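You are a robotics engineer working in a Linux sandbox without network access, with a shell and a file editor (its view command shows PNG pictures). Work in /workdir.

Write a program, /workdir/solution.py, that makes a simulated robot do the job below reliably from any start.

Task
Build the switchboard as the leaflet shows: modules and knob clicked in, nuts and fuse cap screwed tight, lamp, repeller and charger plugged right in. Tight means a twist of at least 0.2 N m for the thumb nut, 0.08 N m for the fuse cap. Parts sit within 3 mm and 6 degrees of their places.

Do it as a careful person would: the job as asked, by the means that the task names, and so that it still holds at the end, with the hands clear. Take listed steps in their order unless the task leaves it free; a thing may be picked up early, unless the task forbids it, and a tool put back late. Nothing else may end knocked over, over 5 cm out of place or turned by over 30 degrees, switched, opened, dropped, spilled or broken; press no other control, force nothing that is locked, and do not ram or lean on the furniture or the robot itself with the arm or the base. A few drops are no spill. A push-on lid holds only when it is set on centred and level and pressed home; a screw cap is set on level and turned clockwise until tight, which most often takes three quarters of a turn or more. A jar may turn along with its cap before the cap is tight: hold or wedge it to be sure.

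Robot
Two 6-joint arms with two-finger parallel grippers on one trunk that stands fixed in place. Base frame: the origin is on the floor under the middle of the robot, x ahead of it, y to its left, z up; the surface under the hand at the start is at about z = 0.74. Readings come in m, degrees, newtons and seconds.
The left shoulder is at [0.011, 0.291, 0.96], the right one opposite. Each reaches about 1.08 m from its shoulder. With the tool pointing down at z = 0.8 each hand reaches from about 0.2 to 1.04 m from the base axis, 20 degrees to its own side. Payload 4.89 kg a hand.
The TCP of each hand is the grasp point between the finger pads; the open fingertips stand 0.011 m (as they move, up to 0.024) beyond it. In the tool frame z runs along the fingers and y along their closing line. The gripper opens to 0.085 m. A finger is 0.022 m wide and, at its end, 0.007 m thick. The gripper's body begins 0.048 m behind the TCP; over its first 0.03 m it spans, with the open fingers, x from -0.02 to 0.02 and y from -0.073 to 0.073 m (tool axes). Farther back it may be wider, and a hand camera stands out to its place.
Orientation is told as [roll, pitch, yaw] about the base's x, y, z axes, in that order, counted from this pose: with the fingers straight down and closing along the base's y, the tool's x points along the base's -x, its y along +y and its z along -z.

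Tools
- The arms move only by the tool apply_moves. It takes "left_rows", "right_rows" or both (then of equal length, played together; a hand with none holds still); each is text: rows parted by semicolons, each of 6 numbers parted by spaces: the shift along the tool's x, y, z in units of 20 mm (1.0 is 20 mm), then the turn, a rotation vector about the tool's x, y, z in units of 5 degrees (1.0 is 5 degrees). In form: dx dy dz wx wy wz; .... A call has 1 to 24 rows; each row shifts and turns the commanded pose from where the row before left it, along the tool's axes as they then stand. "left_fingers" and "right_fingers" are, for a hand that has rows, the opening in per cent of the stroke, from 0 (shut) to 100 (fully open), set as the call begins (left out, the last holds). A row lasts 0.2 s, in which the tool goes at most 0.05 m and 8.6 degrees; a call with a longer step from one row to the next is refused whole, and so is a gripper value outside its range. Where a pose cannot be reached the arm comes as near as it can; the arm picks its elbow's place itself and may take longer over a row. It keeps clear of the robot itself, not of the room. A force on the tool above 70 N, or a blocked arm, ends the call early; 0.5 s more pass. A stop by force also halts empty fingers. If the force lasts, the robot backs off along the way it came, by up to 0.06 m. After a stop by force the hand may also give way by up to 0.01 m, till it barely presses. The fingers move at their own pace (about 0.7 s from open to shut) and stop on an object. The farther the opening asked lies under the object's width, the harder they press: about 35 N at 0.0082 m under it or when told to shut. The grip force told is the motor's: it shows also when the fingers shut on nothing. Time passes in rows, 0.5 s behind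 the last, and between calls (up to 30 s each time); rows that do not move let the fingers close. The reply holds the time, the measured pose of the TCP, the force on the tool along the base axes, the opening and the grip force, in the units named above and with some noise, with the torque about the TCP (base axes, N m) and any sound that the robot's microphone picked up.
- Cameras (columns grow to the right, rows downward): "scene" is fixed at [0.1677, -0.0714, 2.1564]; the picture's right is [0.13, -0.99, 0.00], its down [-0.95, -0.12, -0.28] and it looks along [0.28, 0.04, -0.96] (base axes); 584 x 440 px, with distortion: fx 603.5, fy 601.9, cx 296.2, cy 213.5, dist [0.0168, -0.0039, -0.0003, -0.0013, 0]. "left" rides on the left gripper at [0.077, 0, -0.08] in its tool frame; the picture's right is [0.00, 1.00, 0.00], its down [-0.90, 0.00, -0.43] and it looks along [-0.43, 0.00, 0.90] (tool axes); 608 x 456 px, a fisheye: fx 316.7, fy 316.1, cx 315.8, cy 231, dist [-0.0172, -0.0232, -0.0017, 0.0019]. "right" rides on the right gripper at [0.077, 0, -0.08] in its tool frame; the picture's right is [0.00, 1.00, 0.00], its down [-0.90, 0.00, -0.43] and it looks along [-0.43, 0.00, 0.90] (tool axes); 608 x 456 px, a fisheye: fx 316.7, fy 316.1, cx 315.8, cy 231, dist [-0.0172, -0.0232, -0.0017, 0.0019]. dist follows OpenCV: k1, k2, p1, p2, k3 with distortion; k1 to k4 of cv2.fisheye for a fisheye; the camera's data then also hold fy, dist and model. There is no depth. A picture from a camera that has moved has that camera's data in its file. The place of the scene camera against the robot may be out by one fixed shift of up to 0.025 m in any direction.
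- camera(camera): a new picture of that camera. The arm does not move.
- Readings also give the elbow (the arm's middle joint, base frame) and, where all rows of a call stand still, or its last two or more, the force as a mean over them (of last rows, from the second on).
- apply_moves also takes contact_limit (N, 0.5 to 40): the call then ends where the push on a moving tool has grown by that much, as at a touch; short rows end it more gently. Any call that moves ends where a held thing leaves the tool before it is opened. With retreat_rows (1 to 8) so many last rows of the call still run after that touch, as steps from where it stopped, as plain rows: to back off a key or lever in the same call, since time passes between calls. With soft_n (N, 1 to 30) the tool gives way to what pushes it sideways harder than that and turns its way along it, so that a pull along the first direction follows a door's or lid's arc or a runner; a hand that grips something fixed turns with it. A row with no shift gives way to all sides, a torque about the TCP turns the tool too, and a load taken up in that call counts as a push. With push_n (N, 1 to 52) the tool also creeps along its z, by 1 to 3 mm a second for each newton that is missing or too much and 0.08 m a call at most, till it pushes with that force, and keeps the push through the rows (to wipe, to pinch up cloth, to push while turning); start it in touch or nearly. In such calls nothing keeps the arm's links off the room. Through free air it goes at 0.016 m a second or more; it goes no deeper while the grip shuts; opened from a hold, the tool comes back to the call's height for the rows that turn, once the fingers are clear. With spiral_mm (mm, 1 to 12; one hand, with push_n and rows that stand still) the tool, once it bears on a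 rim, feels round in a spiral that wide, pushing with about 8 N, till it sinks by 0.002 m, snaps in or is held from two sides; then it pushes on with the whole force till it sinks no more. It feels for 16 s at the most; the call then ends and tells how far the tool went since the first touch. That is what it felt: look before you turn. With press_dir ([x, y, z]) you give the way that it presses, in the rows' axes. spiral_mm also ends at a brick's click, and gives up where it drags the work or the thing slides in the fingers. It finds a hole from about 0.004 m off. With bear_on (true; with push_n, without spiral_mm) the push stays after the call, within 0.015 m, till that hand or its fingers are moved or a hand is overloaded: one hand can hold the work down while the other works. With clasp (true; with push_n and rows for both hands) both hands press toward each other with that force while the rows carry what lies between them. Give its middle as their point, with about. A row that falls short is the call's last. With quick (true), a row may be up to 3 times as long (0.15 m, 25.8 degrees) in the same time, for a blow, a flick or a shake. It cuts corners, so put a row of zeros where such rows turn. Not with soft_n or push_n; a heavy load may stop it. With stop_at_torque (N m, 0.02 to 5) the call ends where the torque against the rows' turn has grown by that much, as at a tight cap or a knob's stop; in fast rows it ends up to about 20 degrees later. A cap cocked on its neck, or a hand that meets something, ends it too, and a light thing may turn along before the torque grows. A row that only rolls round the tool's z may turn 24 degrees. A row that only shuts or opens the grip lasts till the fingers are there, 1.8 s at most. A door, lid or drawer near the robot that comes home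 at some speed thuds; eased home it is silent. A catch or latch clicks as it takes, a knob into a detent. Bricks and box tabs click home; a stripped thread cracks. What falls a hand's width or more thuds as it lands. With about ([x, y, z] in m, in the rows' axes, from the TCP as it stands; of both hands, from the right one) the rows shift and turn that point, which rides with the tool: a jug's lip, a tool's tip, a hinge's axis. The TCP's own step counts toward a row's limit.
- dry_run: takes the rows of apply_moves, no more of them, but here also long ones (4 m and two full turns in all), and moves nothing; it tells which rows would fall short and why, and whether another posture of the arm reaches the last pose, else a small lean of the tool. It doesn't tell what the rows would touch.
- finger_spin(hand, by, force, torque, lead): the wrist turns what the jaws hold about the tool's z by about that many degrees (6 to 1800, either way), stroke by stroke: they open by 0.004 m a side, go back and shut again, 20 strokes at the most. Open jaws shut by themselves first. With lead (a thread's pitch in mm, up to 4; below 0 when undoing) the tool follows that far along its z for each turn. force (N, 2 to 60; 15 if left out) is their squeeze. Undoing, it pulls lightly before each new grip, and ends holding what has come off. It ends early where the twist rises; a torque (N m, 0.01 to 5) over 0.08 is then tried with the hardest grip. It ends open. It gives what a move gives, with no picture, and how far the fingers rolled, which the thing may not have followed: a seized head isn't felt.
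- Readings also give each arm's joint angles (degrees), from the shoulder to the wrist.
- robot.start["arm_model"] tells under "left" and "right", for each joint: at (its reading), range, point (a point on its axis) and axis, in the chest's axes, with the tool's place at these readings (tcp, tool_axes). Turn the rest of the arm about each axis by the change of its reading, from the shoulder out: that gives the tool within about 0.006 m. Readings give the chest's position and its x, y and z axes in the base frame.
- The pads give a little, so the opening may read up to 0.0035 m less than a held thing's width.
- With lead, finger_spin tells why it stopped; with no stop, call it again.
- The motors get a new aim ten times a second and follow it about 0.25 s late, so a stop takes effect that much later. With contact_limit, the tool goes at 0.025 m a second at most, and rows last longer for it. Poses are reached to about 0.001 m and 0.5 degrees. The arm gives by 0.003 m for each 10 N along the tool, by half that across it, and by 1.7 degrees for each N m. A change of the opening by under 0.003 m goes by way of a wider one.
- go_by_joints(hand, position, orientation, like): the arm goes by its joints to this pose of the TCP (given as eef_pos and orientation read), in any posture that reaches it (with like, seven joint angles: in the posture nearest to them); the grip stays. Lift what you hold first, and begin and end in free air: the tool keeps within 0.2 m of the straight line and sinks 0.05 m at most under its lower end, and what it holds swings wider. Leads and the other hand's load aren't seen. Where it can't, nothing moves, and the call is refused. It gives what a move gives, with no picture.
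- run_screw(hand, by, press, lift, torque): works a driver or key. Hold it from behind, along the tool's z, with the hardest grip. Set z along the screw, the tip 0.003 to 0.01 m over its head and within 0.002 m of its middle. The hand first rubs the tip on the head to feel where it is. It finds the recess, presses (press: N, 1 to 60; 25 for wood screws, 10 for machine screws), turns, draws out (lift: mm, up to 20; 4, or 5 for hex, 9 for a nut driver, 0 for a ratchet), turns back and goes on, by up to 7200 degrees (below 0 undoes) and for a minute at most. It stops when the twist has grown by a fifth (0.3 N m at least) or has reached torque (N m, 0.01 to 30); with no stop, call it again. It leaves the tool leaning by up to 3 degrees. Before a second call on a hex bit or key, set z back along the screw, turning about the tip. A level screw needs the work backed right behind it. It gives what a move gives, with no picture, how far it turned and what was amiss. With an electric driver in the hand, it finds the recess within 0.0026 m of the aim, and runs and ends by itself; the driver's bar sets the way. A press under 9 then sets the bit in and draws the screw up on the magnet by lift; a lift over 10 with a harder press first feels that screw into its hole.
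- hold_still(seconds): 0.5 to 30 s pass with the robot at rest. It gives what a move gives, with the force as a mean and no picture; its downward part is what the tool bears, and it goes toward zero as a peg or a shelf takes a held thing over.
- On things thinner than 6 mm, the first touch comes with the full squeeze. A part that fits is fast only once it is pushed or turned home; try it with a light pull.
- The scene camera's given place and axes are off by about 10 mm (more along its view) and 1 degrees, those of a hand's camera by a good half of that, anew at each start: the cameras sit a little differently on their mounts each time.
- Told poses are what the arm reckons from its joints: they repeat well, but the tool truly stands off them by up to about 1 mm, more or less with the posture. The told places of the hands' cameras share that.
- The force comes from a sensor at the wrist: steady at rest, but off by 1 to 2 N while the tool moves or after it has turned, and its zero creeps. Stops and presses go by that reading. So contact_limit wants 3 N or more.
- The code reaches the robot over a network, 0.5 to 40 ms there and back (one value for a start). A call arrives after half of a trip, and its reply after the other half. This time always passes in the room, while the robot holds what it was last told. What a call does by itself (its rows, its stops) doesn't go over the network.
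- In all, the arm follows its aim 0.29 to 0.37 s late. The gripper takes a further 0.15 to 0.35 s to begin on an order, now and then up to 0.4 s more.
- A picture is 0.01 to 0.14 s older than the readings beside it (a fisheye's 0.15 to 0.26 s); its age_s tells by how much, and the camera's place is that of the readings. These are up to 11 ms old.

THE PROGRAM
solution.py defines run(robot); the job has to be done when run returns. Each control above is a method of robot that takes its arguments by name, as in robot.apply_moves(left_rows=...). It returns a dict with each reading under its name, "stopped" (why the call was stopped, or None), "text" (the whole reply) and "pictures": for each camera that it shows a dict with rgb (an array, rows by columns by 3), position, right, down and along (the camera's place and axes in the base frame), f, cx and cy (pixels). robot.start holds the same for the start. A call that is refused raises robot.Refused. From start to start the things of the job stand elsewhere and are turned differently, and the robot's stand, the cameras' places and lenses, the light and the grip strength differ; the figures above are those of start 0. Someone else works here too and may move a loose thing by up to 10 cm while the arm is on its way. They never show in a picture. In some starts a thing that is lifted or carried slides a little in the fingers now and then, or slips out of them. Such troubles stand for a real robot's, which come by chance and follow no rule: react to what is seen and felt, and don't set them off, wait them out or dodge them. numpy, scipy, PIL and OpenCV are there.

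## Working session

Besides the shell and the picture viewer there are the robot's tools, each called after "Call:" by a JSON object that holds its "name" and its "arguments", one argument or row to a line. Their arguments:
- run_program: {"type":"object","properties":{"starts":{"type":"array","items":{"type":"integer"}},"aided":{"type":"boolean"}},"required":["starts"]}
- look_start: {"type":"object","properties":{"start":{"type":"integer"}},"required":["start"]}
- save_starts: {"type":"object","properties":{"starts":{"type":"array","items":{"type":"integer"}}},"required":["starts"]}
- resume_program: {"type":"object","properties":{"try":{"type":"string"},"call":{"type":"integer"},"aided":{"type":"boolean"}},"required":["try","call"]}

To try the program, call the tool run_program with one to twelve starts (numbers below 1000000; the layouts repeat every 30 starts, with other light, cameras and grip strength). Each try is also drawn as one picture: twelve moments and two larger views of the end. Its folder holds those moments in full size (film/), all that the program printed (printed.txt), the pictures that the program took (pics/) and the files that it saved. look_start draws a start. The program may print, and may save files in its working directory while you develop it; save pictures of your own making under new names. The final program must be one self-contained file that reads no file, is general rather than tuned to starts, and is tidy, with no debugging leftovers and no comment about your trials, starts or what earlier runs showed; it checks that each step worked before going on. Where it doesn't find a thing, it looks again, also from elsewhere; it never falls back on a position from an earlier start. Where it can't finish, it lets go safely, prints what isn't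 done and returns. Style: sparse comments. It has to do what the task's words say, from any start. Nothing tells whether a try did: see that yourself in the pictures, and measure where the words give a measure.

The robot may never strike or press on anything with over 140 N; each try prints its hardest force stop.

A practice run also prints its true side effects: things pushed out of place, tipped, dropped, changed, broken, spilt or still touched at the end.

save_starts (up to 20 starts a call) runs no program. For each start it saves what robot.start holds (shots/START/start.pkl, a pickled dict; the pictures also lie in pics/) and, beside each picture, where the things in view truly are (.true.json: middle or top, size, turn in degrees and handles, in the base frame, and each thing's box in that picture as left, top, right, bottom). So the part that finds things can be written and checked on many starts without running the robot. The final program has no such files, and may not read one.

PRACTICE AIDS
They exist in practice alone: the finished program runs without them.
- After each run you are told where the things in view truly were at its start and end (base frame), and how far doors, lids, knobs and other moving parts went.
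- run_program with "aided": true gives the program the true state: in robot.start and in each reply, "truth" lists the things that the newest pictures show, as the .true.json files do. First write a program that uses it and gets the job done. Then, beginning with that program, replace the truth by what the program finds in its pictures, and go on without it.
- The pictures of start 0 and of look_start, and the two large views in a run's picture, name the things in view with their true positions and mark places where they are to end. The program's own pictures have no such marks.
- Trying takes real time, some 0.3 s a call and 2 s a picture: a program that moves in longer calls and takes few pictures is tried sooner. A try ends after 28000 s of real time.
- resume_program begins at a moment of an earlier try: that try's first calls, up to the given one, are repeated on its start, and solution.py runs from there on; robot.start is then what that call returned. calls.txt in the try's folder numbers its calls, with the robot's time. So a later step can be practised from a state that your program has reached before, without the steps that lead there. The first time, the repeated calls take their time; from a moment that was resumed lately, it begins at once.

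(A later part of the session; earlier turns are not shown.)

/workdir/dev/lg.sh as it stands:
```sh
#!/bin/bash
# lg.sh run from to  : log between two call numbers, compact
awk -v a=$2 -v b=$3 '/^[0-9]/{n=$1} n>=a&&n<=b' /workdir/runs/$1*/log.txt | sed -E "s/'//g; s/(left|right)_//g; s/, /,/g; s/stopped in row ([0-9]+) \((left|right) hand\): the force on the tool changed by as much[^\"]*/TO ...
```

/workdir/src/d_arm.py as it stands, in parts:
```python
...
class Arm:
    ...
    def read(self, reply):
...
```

```bash
cd /workdir && cat > dev/sounds.py <<'E'
import glob,re,sys,collections
C=collections.Counter()
for f in sorted(sum((glob.glob(f'runs/{r}_*/log.txt') for r in sys.argv[1:]),[])):
    step=None;net=0;last=0;odd=[];per=collections.defaultdict(list)
    for l in open(f):
        if l.startswith('# STEP'):step=l[7:].strip()
        m=re.findall(r"heard: ([^'\"]*)",l)
        for s in m:
            for w in s.split(', '):C[w,step and step.split(' ',1)[1]]+=1;per[step].append(w);net+=(w=='snap')-(w=='pop')
    print(f.split('/')[1],step,net,{k:v for k,v in per.items() if [w for w in v if w!='thud'] not in(['snap'],[])})
print(sorted(C.items(),key=str))
E
python dev/sounds.py 026 027 028 029 030 031
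```

```text
026_start0 18 lamp 13 {}
026_start12 18 lamp 13 {}
026_start16 15 fuse cap 10 {}
026_start25 18 lamp 13 {}
027_start16 None 0 {}
028_start31 2 red socket 0 {}
028_start32 18 lamp 12 {'16 charger': ['snap', 'pop']}
028_start37 18 lamp 13 {}
028_start38 18 lamp 13 {}
028_start39 18 lamp 13 {}
028_start40 18 lamp 13 {}
028_start44 18 lamp 13 {}
028_start45 6 switch 5 {}
028_start48 18 lamp 13 {}
028_start49 18 lamp 13 {'17 repeller': ['snap', 'pop'], '18 lamp': ['snap', 'snap']}
028_start51 18 lamp 13 {}
028_start52 18 lamp 13 {}
029_start43 5 switch 4 {}
029_start46 11 thumb nut 9 {}
029_start47 6 switch 5 {}
029_start50 0 grid 0 {}
029_start53 12 thumb nut 8 {'5 switch': ['pop', 'snap']}
029_start54 18 lamp 13 {'16 charger': ['pop', 'snap', 'snap']}
029_start56 3 black socket 2 {}
029_start57 5 switch 4 {'5 switch': ['thud', 'pop', 'snap']}
029_start58 6 switch 5 {}
029_start59 4 switch 3 {'4 switch': ['pop', 'snap']}
029_start61 18 lamp 13 {}
029_start75 1 white socket 0 {}
030_start11 18 lamp 12 {}
030_start16 15 fuse cap 10 {}
030_start3 16 charger 10 {}
030_start4 12 thumb nut 9 {}
030_start43 9 dimmer 7 {'4 switch': ['pop', 'snap']}
030_start47 8 pilot light 7 {}
030_start5 18 lamp 13 {}
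030_start50 9 dimmer 8 {}
030_start56 13 fuse 9 {}
030_start57 18 lamp 13 {}
030_start59 7 fuse module 5 {}
030_start6 12 thumb nut 9 {}
031_start32 18 lamp 7 {}
031_start49 2 red socket 1 {}
031_start54 18 lamp 7 {}
[(('pop', 'charger'), 2), (('pop', 'repeller'), 1), (('pop', 'switch'), 4), (('snap', 'black socket'), 38), (('snap', 'charger'), 20), (('snap', 'dimmer'), 26), (('snap', 'fuse module'), 29), (('snap', 'knob'), 21), (('snap', 'lamp'), 21), (('snap', 'pilot light'), 28), (('snap', 'red socket'), 39), (('snap', 'repeller'), 20), (('snap', 'switch'), 101), (('snap', 'white socket'), 40), (('thud', 'black socket'), 3), (('thud', 'charger'), 1), (('thud', 'cover'), 4), (('thud', 'dimmer'), 1), (('thud', 'fuse cap'), 2), (('thud', 'fuse module'), 1), (('thud', 'fuse'), 1), (('thud', 'knob'), 2), (('thud', 'pilot light'), 2), (('thud', 'switch'), 1), (('thud', 'thumb nut'), 3), (('thud', 'white socket'), 1)]
```

```bash
cd /workdir && dev/lg.sh 028_start49 558 572 300 | grep -v "# fit"; dev/lg.sh 029_start54 583 592 300 | grep -v "# fit"; grep -h "heard" runs/031_start32/log.txt | cut -c1-60,200-330 | head -20
```

```text
558 t1533 r {rows: 15} p[663.3 28.9 866.9] o[0.1,0.7,-59.5] F[-4.4,-4.0,-3.6] M[0.6,-0.6,-0.02] w40.1 g36.0 [heard: snap]
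559 pic 126
560 t1534 r {soft_n: 30,rows: 1} p[663.3 28.9 866.9] o[0.1,0.7,-59.5] F[0.0,0.3,-0.8] M[-0.03,0.01,0.0] w40.1 g36.3
# at -0.9 -0.6 28.7 0.3 -0.0 0.3
561 t1535 r {soft_n: 30,rows: 3} p[663.4 30.3 860.2] o[0.3,0.2,-60.0] F[0.3,0.2,0.1] M[-0.03,0.02,-0.01] w40.1 g36.2
# at 0.0 0.3 22.0 -0.2 -0.2 -0.2
562 t1537 r {contact_limit: 4,rows: 9} p[663.7 30.1 847. ] o[0.3,0.2,-59.9] F[-0.6,-0.3,-3.4] M[-0.01,-0.09,0.04] w40.1 g36.0 ["TOUCH7"]
# at 0.2 -0.1 8.8 -0.2 -0.2 -0.1
# insert True clicked 0.2 -0.1 8.8 -0.2 -0.2 -0.1
563 t1539 r {push_n: 24,rows: 5} p[663.9 30.4 837.3] o[0.1,0.2,-59.8] F[-2.8,-3.2,16.0] M[-0.2,0.25,0.08] w40.1 g35.9 [heard: snap]
# at 0.4 -0.0 -0.9 -0.2 -0.0 0.0
564 t1541 r {fingers: 54.04,rows: 3} p[664. 30.4 837.4] o[0.0,0.2,-59.8] F[0.0,-0.1,-0.1] M[-0.01,0.02,0.02] w46.1 g0.1
565 t1542 r {soft_n: 30,rows: 1} p[664. 30.4 837.3] o[0.0,0.2,-59.8] F[0.1,0.1,0.1] M[0.0,0.01,0.0] w46.1 g0.0
566 t1544 r {rows: 7} p[664.2 30.1 892.8] o[0.1,0.2,-59.8] F[-0.3,0.3,-0.8] M[-0.04,-0.06,-0.01] w46.1 g0.1
567 pic 127
# refine sits lamp [127] -0.0 0.2 0.3 0.5 0.6 -1.0 s0.58 l0.88
568 t1548 r {rows: 17} p[ 399. -338.5 1049.7] o[-0.1,0.1,-0.1] F[3.2,3.7,2.6] M[-0.51,0.43,0.0] w46.1 g0.1
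569 t1553 r {fingers: 100.0,rows: 15} p[602.5 -8.2 955.4] o[-0.3,-4.3,84.8] F[7.6,7.8,7.1] M[-1.18,1.06,0.1] w85.2 g0.0
570 pic 128
571 t1557 r {fingers: 100.0,rows: 16} p[564.8 38. 954.7] o[0.4,-4.5,-5.4] F[2.6,3.2,2.8] M[-0.46,0.37,-0.04] w85.2 g0.1
572 pic 129
# refine sits thumb nut [128,129] -0.2 -0.1 -0.4 -1.3 1.9 -0.0 s0.82 l0.77
# refine sits thumb nut [128,129] 0.1 -0.0 -0.7 -0.2 -1.3 0.0 s0.73 l0.78
# refine sits knob [128,129] -0.2 0.1 -0.5 1.2 1.6 0.0 s0.76 l0.68
# refine sits fuse cap [128,129] -0.1 -0.1 -1.1 -0.5 0.3 -0.0 s0.76 l0.60
# refine sits charger [128,129] -0.1 -0.1 -1.1 -0.4 0.6 -0.7 s0.69 l0.83
# refine sits repeller [128,129] -0.0 -0.0 0.4 -0.2 0.1 0.1 s0.86 l0.76
# refine sits lamp [128,129] 0.0 -0.4 -0.2 -1.1 -0.0 0.4 s0.71 l0.88
583 t1537 r {soft_n: 30,rows: 2} p[607.9 2. 877.8] o[-0.4,-0.2,-3.5] F[-0.2,0.5,-0.5] M[-0.07,-0.03,-0.01] w49.9 g0.2 
584 t1539 r {contact_limit: 6,rows: 2} p[606.9 3. 848.8] o[0.1,0.0,-3.5] F[0.4,-0.8,-0.1] M[0.11,0.06,0.0] w49.9 g0.0 
585 t1541 r {fingers: 0.0,rows: 3} p[607. 2.9 849.1] o[0.1,0.0,-3.5] F[0.3,-0.5,0.2] M[0.06,0.04,-0.01] w38.0 g43.3 
586 t1543 r {push_n: 24,rows: 5} p[607.5 3.1 846.4] o[-0.3,0.0,-3.5] F[-5.3,-3.4,22.5] M[-0.18,0.22,-0.02] w38.0 g43.3 [heard: snap,snap]
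587 t1545 r {fingers: 51.58,rows: 3} p[607.5 3.1 846.5] o[-0.4,0.0,-3.5] F[0.2,-0.3,0.1] M[0.05,0.03,0.0] w43.7 g0.0 
588 t1546 r {soft_n: 30,rows: 1} p[607.5 3. 846.5] o[0.1,0.2,-3.5] F[-0.2,0.2,0.2] M[-0.03,-0.02,0.0] w43.7 g0.0 
589 t1548 r {rows: 7} p[607.8 3.2 901.5] o[0.1,0.2,-3.5] F[-0.7,0.5,-0.7] M[-0.07,-0.09,-0.01] w43.7 g0.1 
590 pic 136
# refine sits charger [136] 0.2 0.2 -1.2 0.8 -0.8 -0.6 s0.60 l0.88
# STEP 17 repeller
CHK s17 590
591 t1552 r {fingers: 100.0,rows: 14} p[ 844.8 -278. 851. ] o[0.1,-4.5,55.7] F[-1.1,0.8,-0.7] M[-0.02,-0.22,-0.1] w85.1 g0.1 
592 pic 137
80 t167 r  {'contact_limit': 4, 'right_rows': 11} p[681.   8ce on the tool changed by as much as was asked; the commanded pose now lies on the row's line, as far along as the tool got"]
106 t209 r  {'contact_limit': 4, 'right_rows': 11} p[674.  -on the tool changed by as much as was asked; the commanded pose now lies on the row's line, as far along as the tool got"]
131 t252 r  {'contact_limit': 4, 'right_rows': 11} p[607.6   on the tool changed by as much as was asked; the commanded pose now lies on the row's line, as far along as the tool got"]
158 t304 r  {'push_n': 8, 'press_dir': [0.0, -0.01, 1.0], 's went since the first touch: [-0.0007, 0.0012, -0.0066]', 'heard: snap', 'stopped in row 5 (right hand): it sank and bears again, o
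287 t506 r  {'push_n': 24, 'press_dir': [0.77, 0.01, 0.63], 
397 t668 r  {'push_n': 8, 'press_dir': [0.0, 0.0, 1.0], 'spient since the first touch: [-0.0004, 0.0023, -0.0038]', 'heard: snap', 'stopped in row 5 (right hand): it sank and bears again, or 
512 t838 r  {'push_n': 8, 'press_dir': [-0.01, 0.0, 1.0], 'swent since the first touch: [-0.0007, -0.0007, -0.0038]', 'heard: snap', 'stopped in row 5 (right hand): it sank and bears again, o
```

```bash
cd /workdir && cat > dev/holds.py <<'E'
import glob,re,sys,collections
for f in sorted(sum((glob.glob(f'runs/{r}_*/log.txt') for r in sys.argv[1:]),[])):
    L=open(f).read().split('\n');step=None;i=0
    while i<len(L):
        l=L[i]
        if l.startswith('# STEP'):step=l[7:].strip()
        if 'fit check_hold' in l:
            r=[x.split('] ')[1] for x in L[i:i+3]];s=[float(x.split(' s')[1]) for x in r];pic=l.split('[')[1].split(']')[0]
            w=max(range(3),key=lambda k:s[k]-(0,.025,.1)[k])
            if w:
                nxt=next((x for x in L[i:] if ' insert ' in x or 'TROUBLE' in x),'')
                print(f.split('/')[1][1:].replace('start',''),pic,step,'fsS'[w],r[w],s[:2],nxt[2:60])
            i+=2
        i+=1
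E
python dev/holds.py 028 029 030 031 | grep " S "; python dev/holds.py 028 029 030 031 | grep -c " s "
```

```text
28_31 28 0 grid S -3.2 0.0 -0.6 0.5 -7.2 -0.7 s0.60 [0.45, 0.45]  insert True  0.5 0.1 -2.8 -1.3 -4.0 0.6
28_38 87 13 fuse S 2.5 0.1 -3.2 -0.0 -0.4 -0.0 s0.98 [0.87, 0.77]  insert True  -0.5 0.1 3.3 0.4 -0.3 -0.2
28_38 118 18 lamp S 1.3 -0.3 -0.0 0.1 3.9 -0.1 s0.70 [0.58, 0.6]  insert True clicked -0.4 -1.4 1.0 0.6 0.6 -0.5
28_51 89 14 knob S 0.9 0.0 -2.8 0.0 -1.3 -0.0 s0.78 [0.6, 0.66]  insert True clicked -1.1 0.8 1.7 -0.4 -0.7 0.1
29_53 64 5 switch S 1.9 0.0 0.1 0.0 4.7 0.0 s0.64 [0.53, 0.52]  insert True  -1.6 0.2 0.2 -1.1 0.3 -0.3
29_53 149 11 thumb nut S 3.2 -0.1 4.8 -0.0 17.0 0.0 s0.49 [0.34, 0.34]  insert True  -3.9 0.4 4.9 -0.4 0.4 -1.3
29_54 129 16 charger S -2.6 -0.0 -4.1 -0.0 -4.8 0.1 s0.75 [0.63, 0.58]  insert True  -0.7 4.3 6.4 0.1 0.6 0.5
29_57 64 5 switch S 11.0 -0.2 -11.9 0.1 18.2 -0.2 s0.54 [0.14, 0.3] EVENT TROUBLE the switch has slid too far in the fingers
29_57 68 5 switch S 11.9 -0.0 -11.1 0.0 18.9 0.0 s0.55 [0.14, 0.29] EVENT TROUBLE the switch has slid too far in the fingers
29_57 72 5 switch S 14.2 0.0 -14.1 0.0 23.2 -0.1 s0.49 [0.08, 0.08] EVENT TROUBLE the switch has slid too far in the fingers
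29_59 82 4 switch S -1.3 0.1 -3.1 -0.0 -3.7 0.0 s0.53 [0.38, 0.4]  insert True  -6.8 -5.4 19.4 0.8 -0.5 -0.1
29_61 122 14 knob S -0.2 -0.0 -1.0 0.0 9.4 0.0 s0.78 [0.53, 0.65]  insert True  0.7 0.5 0.0 -0.0 -0.2 0.3
30_11 239 16 charger S -2.7 -0.1 -5.2 -0.0 0.7 0.1 s0.76 [0.51, 0.47]  insert True  -0.1 0.1 3.2 0.3 0.1 0.2
30_11 273 17 repeller S 3.4 0.1 6.0 -0.0 3.2 0.0 s0.86 [0.29, 0.76]  insert True  -0.8 -0.5 2.0 0.2 1.8 0.8
30_43 79 4 switch S 1.2 0.1 0.7 -0.0 3.7 0.1 s0.66 [0.48, 0.48]  insert True  1.5 -0.8 3.6 0.6 -1.1 0.1
30_5 228 14 knob S -0.7 -0.0 0.2 -0.0 3.9 0.0 s0.80 [0.6, 0.59]  insert True clicked 0.1 1.3 -1.2 -0.3 0.4 -0.4
30_5 292 18 lamp S -1.7 -0.1 -1.4 -0.0 -2.8 -0.0 s0.67 [0.56, 0.58]  insert True clicked 0.4 0.4 0.2 -0.3 -0.1 -0.7
30_56 140 9 dimmer S 4.7 -0.0 -2.3 0.0 6.9 -0.2 s0.66 [0.47, 0.47]  insert True  -2.2 0.6 7.7 -0.9 0.7 0.1
30_57 301 18 lamp S 1.9 0.4 -1.0 -0.0 3.3 0.2 s0.75 [0.63, 0.66]  insert True  2.0 -0.4 4.3 -0.4 0.7 0.1
27
```

```bash
cd /workdir && dev/lg.sh 030_start43 254 264 200; dev/lg.sh 029_start53 233 243 200; cat dev/pv.py; python dev/pv.py 030_start43 2 79z 79zn
```

```text
254 t509 r {fingers: 100.0,rows: 16} p[ 421.8 -330.8 849.9] o[0.1,-4.5,-32.3] F[0.2,0.0,-1.1] M[-0.01,0.02,-0.04] w85.1 g0.1 
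255 pic 77
# refine study switch [76,77] 1.0 -0.3 -1.1 -0.0 0.1 0.2 s0.66 l0.77
# study switch 431.3 -335.7 739.5 -0.0 0.0 120.6
# plan (cost 0.32 lean 0 w46 slack 6/1.6,0.0 0.0 45.7 180.0 0.0 -0.0,449.4 109.7 776.9 -0.0 -0.1 178.7)
256 t512 r {fingers: 68.0,rows: 8} p[ 430.8 -335.2 820.3] o[0.1,0.2,-59.5] F[0.9,-0.1,-1.0] M[-0.01,0.13,0.0] w58.1 g0.0 
257 pic 78
# refine grip switch [78] -0.4 0.4 0.6 0.2 0.8 -0.2 s0.79 l0.75
# refine grip switch [76,77,78,78] -0.2 0.2 0.4 -0.0 0.6 -0.1 s0.73 l0.76
258 t513 r {soft_n: 30,rows: 1} p[ 430.8 -335.2 820.3] o[0.1,0.2,-59.5] F[-0.3,0.0,-0.2] M[0.0,-0.03,0.01] w58.1 g0.1 
259 t514 r {soft_n: 30,rows: 3} p[ 431.3 -335.8 813.1] o[0.0,-0.3,-59.5] F[0.6,-0.3,0.2] M[0.04,0.08,0.0] w58.1 g0.2 
260 t516 r {contact_limit: 6,rows: 2} p[ 431.3 -336. 786.4] o[0.0,0.3,-59.5] F[-0.7,-0.1,-0.3] M[0.02,-0.08,-0.01] w58.1 g0.0 
261 t519 r {fingers: 0.0,rows: 3} p[ 431.2 -336. 786.5] o[0.0,0.3,-59.5] F[-0.3,-0.4,-0.4] M[0.07,-0.03,-0.01] w45.8 g24.9 
262 t520 r {rows: 4} p[ 430.6 -336.1 816. ] o[0.0,0.3,-59.5] F[-0.8,0.2,-0.5] M[-0.01,-0.09,-0.02] w45.8 g24.7 
263 t525 r {rows: 21} p[448.7 109.6 857. ] o[0.2,0.3,-1.3] F[-1.9,1.4,-1.4] M[-0.19,-0.24,-0.03] w45.8 g24.7 
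264 pic 79
# fit check_hold [79] 0.1 0.1 0.1 -0.0 -0.2 0.0 s0.48
# fit check_hold [79] -0.1 -0.1 -0.5 -0.0 0.2 -0.0 s0.48
# fit check_hold [79] 1.2 0.1 0.7 -0.0 3.7 0.1 s0.66
# fit sight_box [79] -0.0 0.0 0.3 0.1 0.0 -0.1 s0.63
# fit take_aim [79] -0.1 -0.3 -0.0 -0.0 -0.0 0.0 s0.69
233 pic 62
# refine study switch [61,62] -0.9 1.0 -0.2 0.8 2.6 -0.1 s0.70 l0.78
# study switch 601.9 -154.1 746.7 -0.0 0.0 90.4
# plan (cost 0.36 lean 0 w46 slack 6/1.6,0.0 0.0 45.7 180.0 0.0 180.0,578.9 -3.4 776.5 -0.1 0.1 -2.7)
234 t445 r {fingers: 68.0,rows: 18} p[ 602.3 -153.7 827.9] o[0.1,-0.2,90.5] F[-0.3,4.9,-0.3] M[-0.69,0.02,0.03] w58.1 g0.2 
235 pic 63
# refine grip switch [63] -0.4 -0.1 -0.4 -0.5 2.0 -0.4 s0.71 l0.86
# refine grip switch [61,62,63,63] 0.1 -0.1 -0.2 -0.3 0.6 -0.2 s0.69 l0.83
236 t446 r {soft_n: 30,rows: 1} p[ 602.2 -153.7 827.9] o[0.1,-0.2,90.5] F[0.0,-0.2,0.2] M[0.02,0.0,0.0] w58.1 g0.1 
237 t448 r {soft_n: 30,rows: 3} p[ 601.3 -154.2 820.3] o[0.1,-0.1,90.5] F[0.9,0.7,-0.2] M[-0.09,0.13,-0.03] w58.1 g0.1 
238 t449 r {soft_n: 30,rows: 2} p[ 602.2 -153.6 820.4] o[-0.2,0.3,90.0] F[-1.3,0.0,0.9] M[-0.01,-0.19,-0.02] w58.1 g0.1 
239 t450 r {contact_limit: 6,rows: 2} p[ 602. -153.5 792.1] o[0.2,-0.1,90.0] F[-0.1,0.1,-0.4] M[-0.01,-0.02,0.02] w58.1 g0.1 
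240 t453 r {fingers: 0.0,rows: 3} p[ 602. -153.5 792.1] o[0.2,-0.1,90.0] F[-0.1,0.3,0.0] M[-0.03,-0.02,0.01] w45.9 g25.0 
241 t454 r {rows: 4} p[ 602.1 -153.8 821.9] o[0.2,-0.1,90.0] F[0.8,0.0,-1.0] M[0.01,0.12,0.0] w45.9 g25.3 
242 t458 r {rows: 18} p[577.9 -3.6 856.3] o[-0.1,-0.3,-2.4] F[1.3,-5.0,-1.3] M[0.69,0.14,0.03] w45.9 g24.7 
243 pic 64
# fit check_hold [64] -0.5 0.1 0.1 0.0 -0.2 -0.1 s0.53
# fit check_hold [64] 0.2 -0.1 0.4 -0.2 0.0 0.2 s0.52
# fit check_hold [64] 1.9 0.0 0.1 0.0 4.7 0.0 s0.64
# fit sight_box [64] 0.3 0.1 0.1 0.0 -0.1 0.1 s0.73
# fit take_aim [64] 0.1 -0.1 -0.0 -0.0 0.0 -0.0 s0.84
"""pv.py run cols scale pic[:thing[:size]] ...  shows the program's pictures, with the outlines it believed"""
from lib import *
def pics(run):
    P=pickle.load(open(f'/workdir/runs/{run}/pics.pkl','rb'))
    for p,f in zip(P,sorted(glob.glob(f'/workdir/runs/{run}/pics/*.png'),key=lambda f:int(f.split('/')[-1].split('_')[0]))[3:]):p['file']=f;p.pop('rgb',0)
    return P
def pview(p):
    p=dict(p,rgb=cv2.imread(p['file'])[...,::-1].copy())
    a=FakeArm(p['arm'],p['mount']);a.white=p['white'];v=mkview(p,a);v.things=[Thing(KN[n],T) for n,T in p['things']];v.held=None if p['held'] is None else v.things[p['held']];v.call=p['call'];return v
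def overlay(v,s=1,box=None,dots=True):
    x0,y0,x1,y1=box or (0,0,608,456);A=np.array([[s,0,-s*x0],[0,s,-s*y0]],float)
    im=gam(cv2.warpAffine(v.rgb[...,::-1].copy(),A,(int(s*(x1-x0)),int(s*(y1-y0))),flags=cv2.INTER_CUBIC))
    for t in v.things if dots else []:
        idx,_,_=t.shape.outline(apply(inverse(t.pose),v.eye));P=apply(t.pose,t.shape.edges[idx,:3])
        if not len(P):continue
        ok=first_depth([o for o in v.things if o is not t],v.eye,unit(P-v.eye))>norm(P-v.eye)-1.5e-3
        for p in v.project(P[ok]):cv2.circle(im,tuple(int(q) for q in np.round(16*(A@[*p,1]))),8,(255,0,255) if t is v.held else (0,255,255),-1,cv2.LINE_AA,4)
    return im
if __name__=='__main__':
    P=pics(sys.argv[1]);ims=[];lab=[]
    for a in sys.argv[3:]:
        i=int(a.strip('zn'));v=pview(P[i]);ims.append(overlay(v,*((2.5,(195,170,438,352)) if 'z' in a else (1,None)),dots='n' not in a));lab.append(f'{i}@{v.call}')
    ims=[cv2.resize(i,(608,456)) for i in ims]
    mont(ims,int(sys.argv[2]),'view/a.png',1,lab)Traceback (most recent call last):
  File "/workdir/dev/pv.py", line 20, in <module>
    P=pics(sys.argv[1]);ims=[];lab=[]
  File "/workdir/dev/pv.py", line 4, in pics
    P=pickle.load(open(f'/workdir/runs/{run}/pics.pkl','rb'))
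                  ~~~~^^^^^^^^^^^^^^^^^^^^^^^^^^^^^^^^^^^^^^
FileNotFoundError: [Errno 2] No such file or directory: '/workdir/runs/030_start43/pics.pkl'
```

View /workdir/view/a.png

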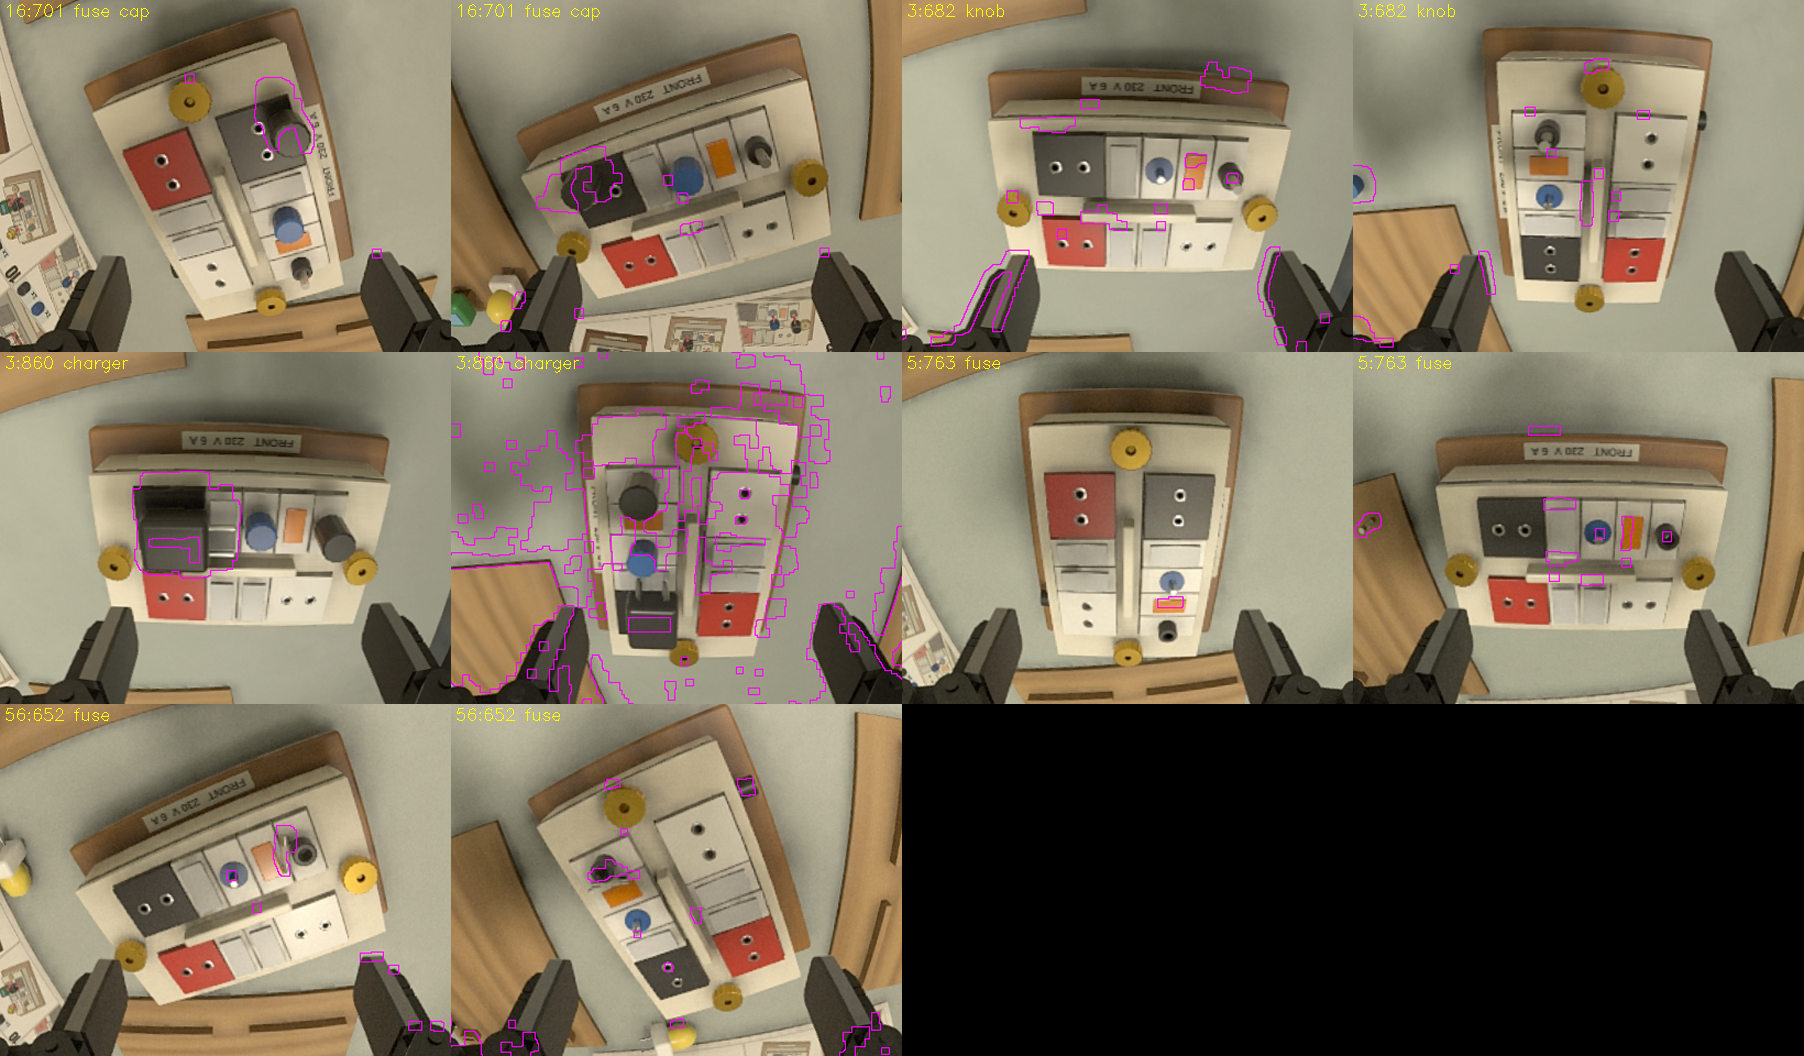

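```bash
cd /workdir && python dev/pv.py 029_start53 3 64z 64zn 65z 57z 57zn 71z
```

```text
Traceback (most recent call last):
  File "/workdir/dev/pv.py", line 20, in <module>
    P=pics(sys.argv[1]);ims=[];lab=[]
  File "/workdir/dev/pv.py", line 4, in pics
    P=pickle.load(open(f'/workdir/runs/{run}/pics.pkl','rb'))
                  ~~~~^^^^^^^^^^^^^^^^^^^^^^^^^^^^^^^^^^^^^^
FileNotFoundError: [Errno 2] No such file or directory: '/workdir/runs/029_start53/pics.pkl'
```

View /workdir/view/a.png

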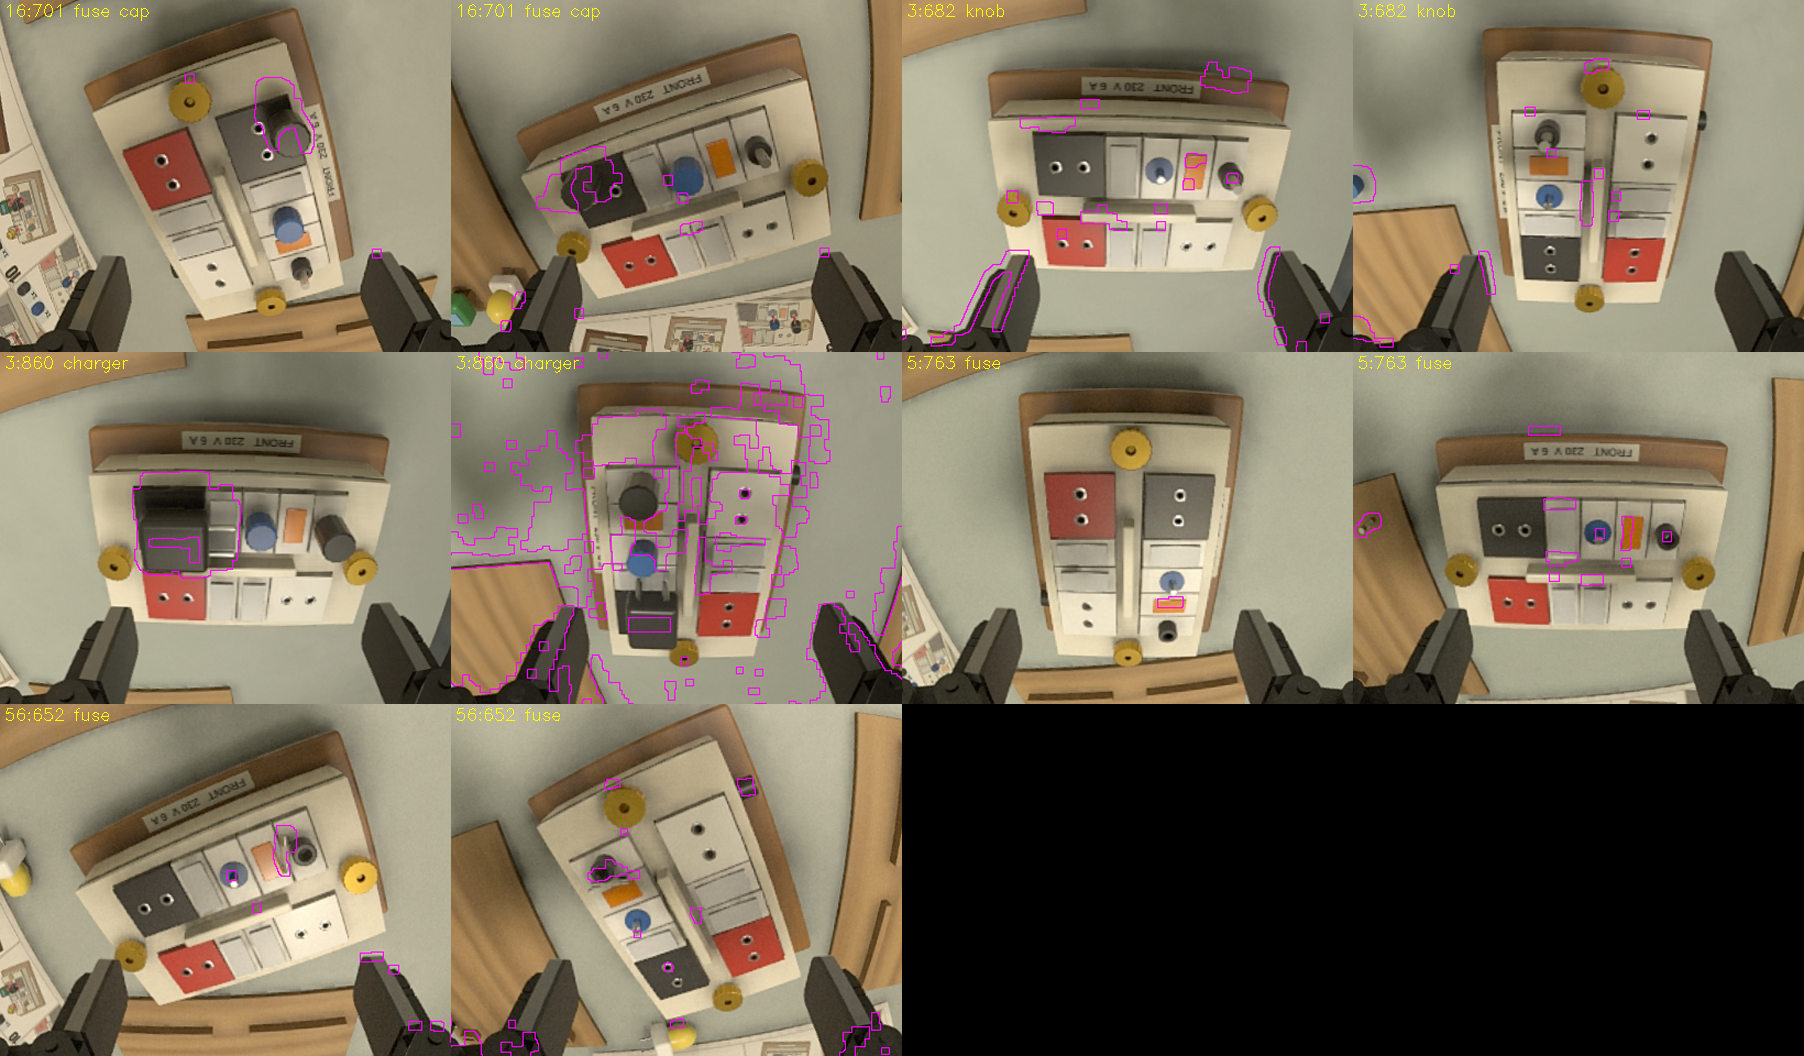

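```bash
cd /workdir && cat > dev/holds2.py <<'E'
import glob,re,sys,collections,numpy as np
np.set_printoptions(precision=2,suppress=True,linewidth=170)
D=collections.defaultdict(list)
for f in sorted(sum((glob.glob(f'runs/{r}_*/log.txt') for r in sys.argv[1:]),[])):
    L=open(f).read().split('\n');step=None;i=0
    while i<len(L):
        l=L[i]
        if l.startswith('# STEP'):step=l[7:].strip().split(' ',1)[1]
        if 'fit check_hold' in l:
            r=np.array([[float(v) for v in x.split('] ')[1].replace('s','').split()] for x in L[i:i+3]])
            D[step].append([r[0,6],r[1,2],r[1,6]-r[0,6],r[2,0],r[2,2],r[2,4],r[2,6]-r[0,6]]);i+=2
        i+=1
for k,v in D.items():
    v=np.array(v);print(k.ljust(13),len(v),'med',np.median(v,0),'p10',np.percentile(v,10,0)[[0,5]],'p90',np.percentile(v,90,0)[[5,6]])
print(np.array(sorted(D['switch'],key=lambda r:-r[6]))[:16])
E
python dev/holds2.py 028 029 030 031
```

```text
grid          36 med [ 0.74  0.25  0.    0.   -0.25  0.    0.  ] p10 [ 0.7  -0.15] p90 [0.2 0. ]
white socket  37 med [ 0.74 -0.1   0.   -0.2   0.1  -0.2   0.  ] p10 [ 0.66 -0.54] p90 [0.2  0.01]
red socket    59 med [ 0.8  0.1  0.  -0.1 -0.1 -0.1  0. ] p10 [ 0.69 -0.42] p90 [0.2  0.01]
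black socket  33 med [ 0.69  0.4   0.    0.   -0.4  -0.1   0.  ] p10 [ 0.61 -0.3 ] p90 [0.68 0.01]
switch        91 med [ 0.56  0.5   0.   -0.5   0.6   0.7   0.01] p10 [ 0.43 -0.2 ] p90 [4.2  0.05]
fuse module   25 med [ 0.71  0.5   0.   -0.4   0.1   0.2   0.  ] p10 [ 0.64 -0.4 ] p90 [12.62  0.01]
pilot light   23 med [ 0.62  0.7   0.    0.1  -0.3   0.9   0.01] p10 [0.55 0.1 ] p90 [15.88  0.03]
dimmer        22 med [ 0.65  0.55  0.    0.   -0.35  0.95  0.  ] p10 [ 0.53 -0.06] p90 [5.15 0.06]
cover         21 med [ 0.78  0.1   0.    0.   -0.1  -0.1   0.  ] p10 [ 0.75 -0.2 ] p90 [0. 0.]
thumb nut     39 med [ 0.72  0.    0.   -0.2  -0.1  -1.5   0.03] p10 [ 0.67 -2.16] p90 [3.9  0.06]
fuse          17 med [ 0.87 -0.3  -0.03  1.1  -0.9   0.2   0.03] p10 [ 0.   -1.04] p90 [2.28 0.1 ]
knob          17 med [ 0.7   0.6   0.01  0.8  -1.    8.6   0.01] p10 [ 0.6  -0.24] p90 [9.52 0.19]
fuse cap      16 med [ 0.8   0.2   0.   -0.4   1.2   3.2   0.01] p10 [0.7  0.55] p90 [6.65 0.02]
charger       18 med [ 0.71 -0.6  -0.01 -0.25 -1.4  -0.65  0.06] p10 [ 0.55 -4.31] p90 [2.12 0.12]
repeller      17 med [ 0.79  0.3   0.   -0.1  -0.1   0.6   0.02] p10 [0.66 0.  ] p90 [1.54 0.05]
lamp          17 med [ 0.52 -0.8   0.02 -1.5   1.5   0.2   0.07] p10 [ 0.47 -2.02] p90 [5.12 0.12]
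[[  0.14   8.     0.15  11.9  -11.1   18.9    0.41]
 [  0.08  -1.     0.    14.2  -14.1   23.2    0.41]
 [  0.14   9.5    0.16  11.   -11.9   18.2    0.4 ]
 [  0.13  -6.4    0.38  -7.7    6.6  -14.4    0.32]
 [  0.48  -0.5    0.     1.2    0.7    3.7    0.18]
 [  0.38   1.9    0.02  -1.3   -3.1   -3.7    0.15]
 [  0.53   0.4   -0.01   1.9    0.1    4.7    0.11]
 [  0.45   1.7    0.04  -1.6    2.2    2.2    0.08]
 [  0.57  -0.3    0.01  -0.8    1.8    1.1    0.05]
 [  0.46   1.     0.02  -1.5    2.5    1.8    0.05]
 [  0.51   0.4    0.     2.4   -0.1    4.3    0.04]
 [  0.57  -0.    -0.01   2.6    0.2    5.     0.04]
 [  0.71   0.1   -0.02  -1.2    1.5    0.6    0.04]
 [  0.57   0.7    0.    -0.     0.6    1.7    0.04]
 [  0.41   0.8   -0.01   2.4   -0.     5.1    0.04]
 [  0.55   0.9   -0.01  -1.2    1.5    1.1    0.04]]
```

```bash
cd /workdir
grep -h "left the tool" runs/0{28,29,30,31}_*/log.txt | sed -E 's/.*(w[0-9.]+ g[0-9.]+)/\1/' | cut -c1-200 | sort | uniq -c | sort -k2 | awk '{print $2,$3}' | tr '\n' ';'; grep -h "left the tool" runs/0{28,29,30,31}_*/log.txt | head -1; cat dev/ed.py; cat dev/tfall.py
```

```text
# EVENT;w0.0 g23.1;w0.0 g25.2;w0.0 g26.9;w0.0 g27.6;w0.0 g29.2;w0.0 g30.9;w0.0 g31.6;w14.8 g2.2;44 t104 l  {'left_fingers': 0.0, 'left_rows': 3} p[478.6 304.7 785.6] o[4.6, -0.8, -75.7] F[-0.8, 1.0, 3.6] M[-0.04, 0.05, 0.0] w0.0 g31.6 ['stopped in row 1 (left hand): the held thing left the tool; the commanded pose is now the measured one']
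def sub(f,a,b):
    f='/workdir/'+f;s=open(f).read();assert s.count(a)==1,(f,a,s.count(a));open(f,'w').write(s.replace(a,b))
def between(f,a,b,new):
    f='/workdir/'+f;s=open(f).read();assert s.count(a)==1,(f,a,s.count(a));i=s.index(a);j=s.index(b,i) if b else len(s);open(f,'w').write(s[:i]+new+s[j:])
from falls import *
from tfind import NM
NM[KNOB]='dimmer knob'
def one(c):
    k,V,th,case,P=loadcase(c);t0=time.time()
    t=find_fallen(k,V,th,case.centre[:2]-.2,case.centre[:2]+.2,c['hints'])
    if t:tell_from_twin(t,V,th)
    tr=[q for p in P[c['views'][0]:c['views'][0]+8] for q in p['truth'] or [] if q['name']==NM.get(k) and all(norm(q['centre']-o.centre)>.008 or NM.get(o.kind)!=q['name'] for o in th)]
    q=tr[0] if tr else None
    where=q and apply(inverse(case.pose),q['centre'])*1e3
    if t and q:
        d=norm(t.centre-q['centre'])*1e3;ok=d<(7 if k.large else 4) and abs(t.tilt-q['tilt'])<8
        msg=f"{'ok' if ok else 'BAD'} d{d:.0f} tilt {t.tilt:.0f}/{q['tilt']}"
    elif t:msg='? %s was %s'%(six(inverse(case.pose)@t.pose).round(),c['found'] is not None and np.round(gap(t.pose,c['found']),3))
    else:msg='NONE'
    if not msg.startswith('ok'):print(f"{c['run'][9:]}:{c['n']}",k.name,msg,q and (where.round(),q['tilt']),t and 's%.2f l%.2f'%(t.support,t.likeness),'%.0fs'%(time.time()-t0))
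    return msg.startswith('ok')
colour_table();C=[c for c in cases(os.environ.get('R','03[0-9]')) if not sys.argv[1:] or f"{c['run'][9:]}:{c['n']}" in sys.argv[1:]]
print(sum(pmap(one,C)),'ok of',len(C))
```

```bash
cd /workdir && grep -l "w14.8 g2.2" runs/0*/log.txt; f=$(grep -l "w14.8 g2.2" runs/0*/log.txt); grep -B6 -A12 "w14.8 g2.2" $f | cut -c1-250
```

```text
runs/030_start11/log.txt
#  refine grip dimmer [111, 112, 113, 113] -0.4 0.2 0.4 -0.1 0.3 0.0 s0.83 l0.74
386 t781 r  {'soft_n': 30, 'right_rows': 1} p[ 703.6 -331.9  828.1] o[0.0, -0.2, -89.4] F[-0.2, 0.0, 0.0] M[0.0, -0.02, -0.01] w58.1 g0.1 
387 t782 r  {'soft_n': 30, 'right_rows': 3} p[ 703.5 -331.8  821.1] o[0.0, -0.2, -89.4] F[0.1, -0.1, -0.1] M[0.0, 0.0, 0.0] w58.1 g0.0 
388 t784 r  {'contact_limit': 6, 'right_rows': 2} p[ 703.3 -330.8  792.9] o[0.4, 0.2, -89.4] F[-0.5, -0.1, 0.1] M[0.02, -0.07, 0.01] w58.1 g0.0 
389 t786 r  {'right_fingers': 0.0, 'right_rows': 3} p[ 703.3 -330.8  792.9] o[0.4, 0.2, -89.4] F[-0.7, 0.3, 0.1] M[-0.04, -0.09, 0.01] w46.0 g37.8 
390 t788 r  {'right_rows': 4} p[ 703.1 -330.7  823.1] o[0.4, 0.2, -89.4] F[-0.6, 0.0, -1.1] M[0.01, -0.08, -0.01] w46.0 g38.1 
391 t792 r  {'right_rows': 19} p[738.6 -95.1 875.1] o[0.2, 0.2, -8.8] F[-0.4, 0.6, -0.3] M[-0.09, -0.09, -0.04] w14.8 g2.2 ['stopped in row 16 (right hand): the held thing left the tool; the commanded pose is now the measured one']
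# EVENT TROUBLE stopped in row 16 (right hand): the held thing left the tool; the commanded pose is now the measured one
392 t793 r  {'right_rows': 4} p[738.  -96.6 905.6] o[-0.1, 0.1, -9.2] F[-0.6, 0.3, -0.7] M[-0.05, -0.14, -0.06] w0.0 g30.6 
393 t795 r  {'right_fingers': 7.03, 'right_rows': 3} p[738.1 -96.6 905.6] o[-0.1, 0.1, -9.2] F[-0.7, 0.6, -0.6] M[-0.1, -0.14, -0.05] w6.1 g0.1 
394 t796 r  {'soft_n': 30, 'right_rows': 1} p[738.1 -96.6 905.7] o[-0.1, 0.1, -9.2] F[0.0, -0.1, -0.1] M[0.01, 0.01, -0.01] w6.1 g0.0 
395 t798 r  {'right_rows': 7} p[738.4 -96.5 960.8] o[-0.1, 0.1, -9.2] F[0.3, -0.2, 0.1] M[0.04, 0.03, 0.01] w6.1 g0.1 
# STEP 9 dimmer
396 t802 r  {'right_fingers': 100.0, 'right_rows': 15} p[739.5 -49.3 939.3] o[-0.3, -4.3, 76.3] F[0.1, 0.4, 1.7] M[-0.11, -0.07, -0.03] w85.1 g0.0 
397 camera {'camera': 'right'} pic 114
398 t806 r  {'right_fingers': 100.0, 'right_rows': 16} p[699.5  13.8 938. ] o[0.1, -4.2, -13.1] F[0.3, -0.8, 0.6] M[0.1, 0.06, 0.0] w85.1 g0.1 
399 camera {'camera': 'right'} pic 115
#  fit sight_box [114, 115] 0.0 -0.2 0.2 -0.1 -0.0 0.0 s0.71
# EVENT on box [114, 115] None
```

```bash
cd /workdir && for f in runs/0{26,28,29,30,31}_*/log.txt; do awk -v f=$(basename $(dirname $f)) '/^# STEP/{s=$3" "$4} /push_n.: 32/{print f, s, /heard/?"HEARD":"-"}' $f; done | tr '\n' ';'
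```

```text
026_start0 4 switch -;028_start31 1 white -;028_start31 1 white -;028_start37 2 red -;028_start37 2 red -;028_start37 2 red -;028_start37 2 red -;028_start48 16 charger -;028_start48 18 lamp -;028_start49 16 charger -;029_start54 16 charger -;029_start59 4 switch -;029_start59 4 switch HEARD;029_start61 14 knob -;030_start11 16 charger -;030_start11 16 charger -;030_start11 16 charger -;030_start3 8 pilot -;030_start3 8 pilot HEARD;030_start4 6 switch HEARD;030_start5 6 switch -;030_start56 9 dimmer -;030_start59 6 switch -;030_start59 6 switch -;
```

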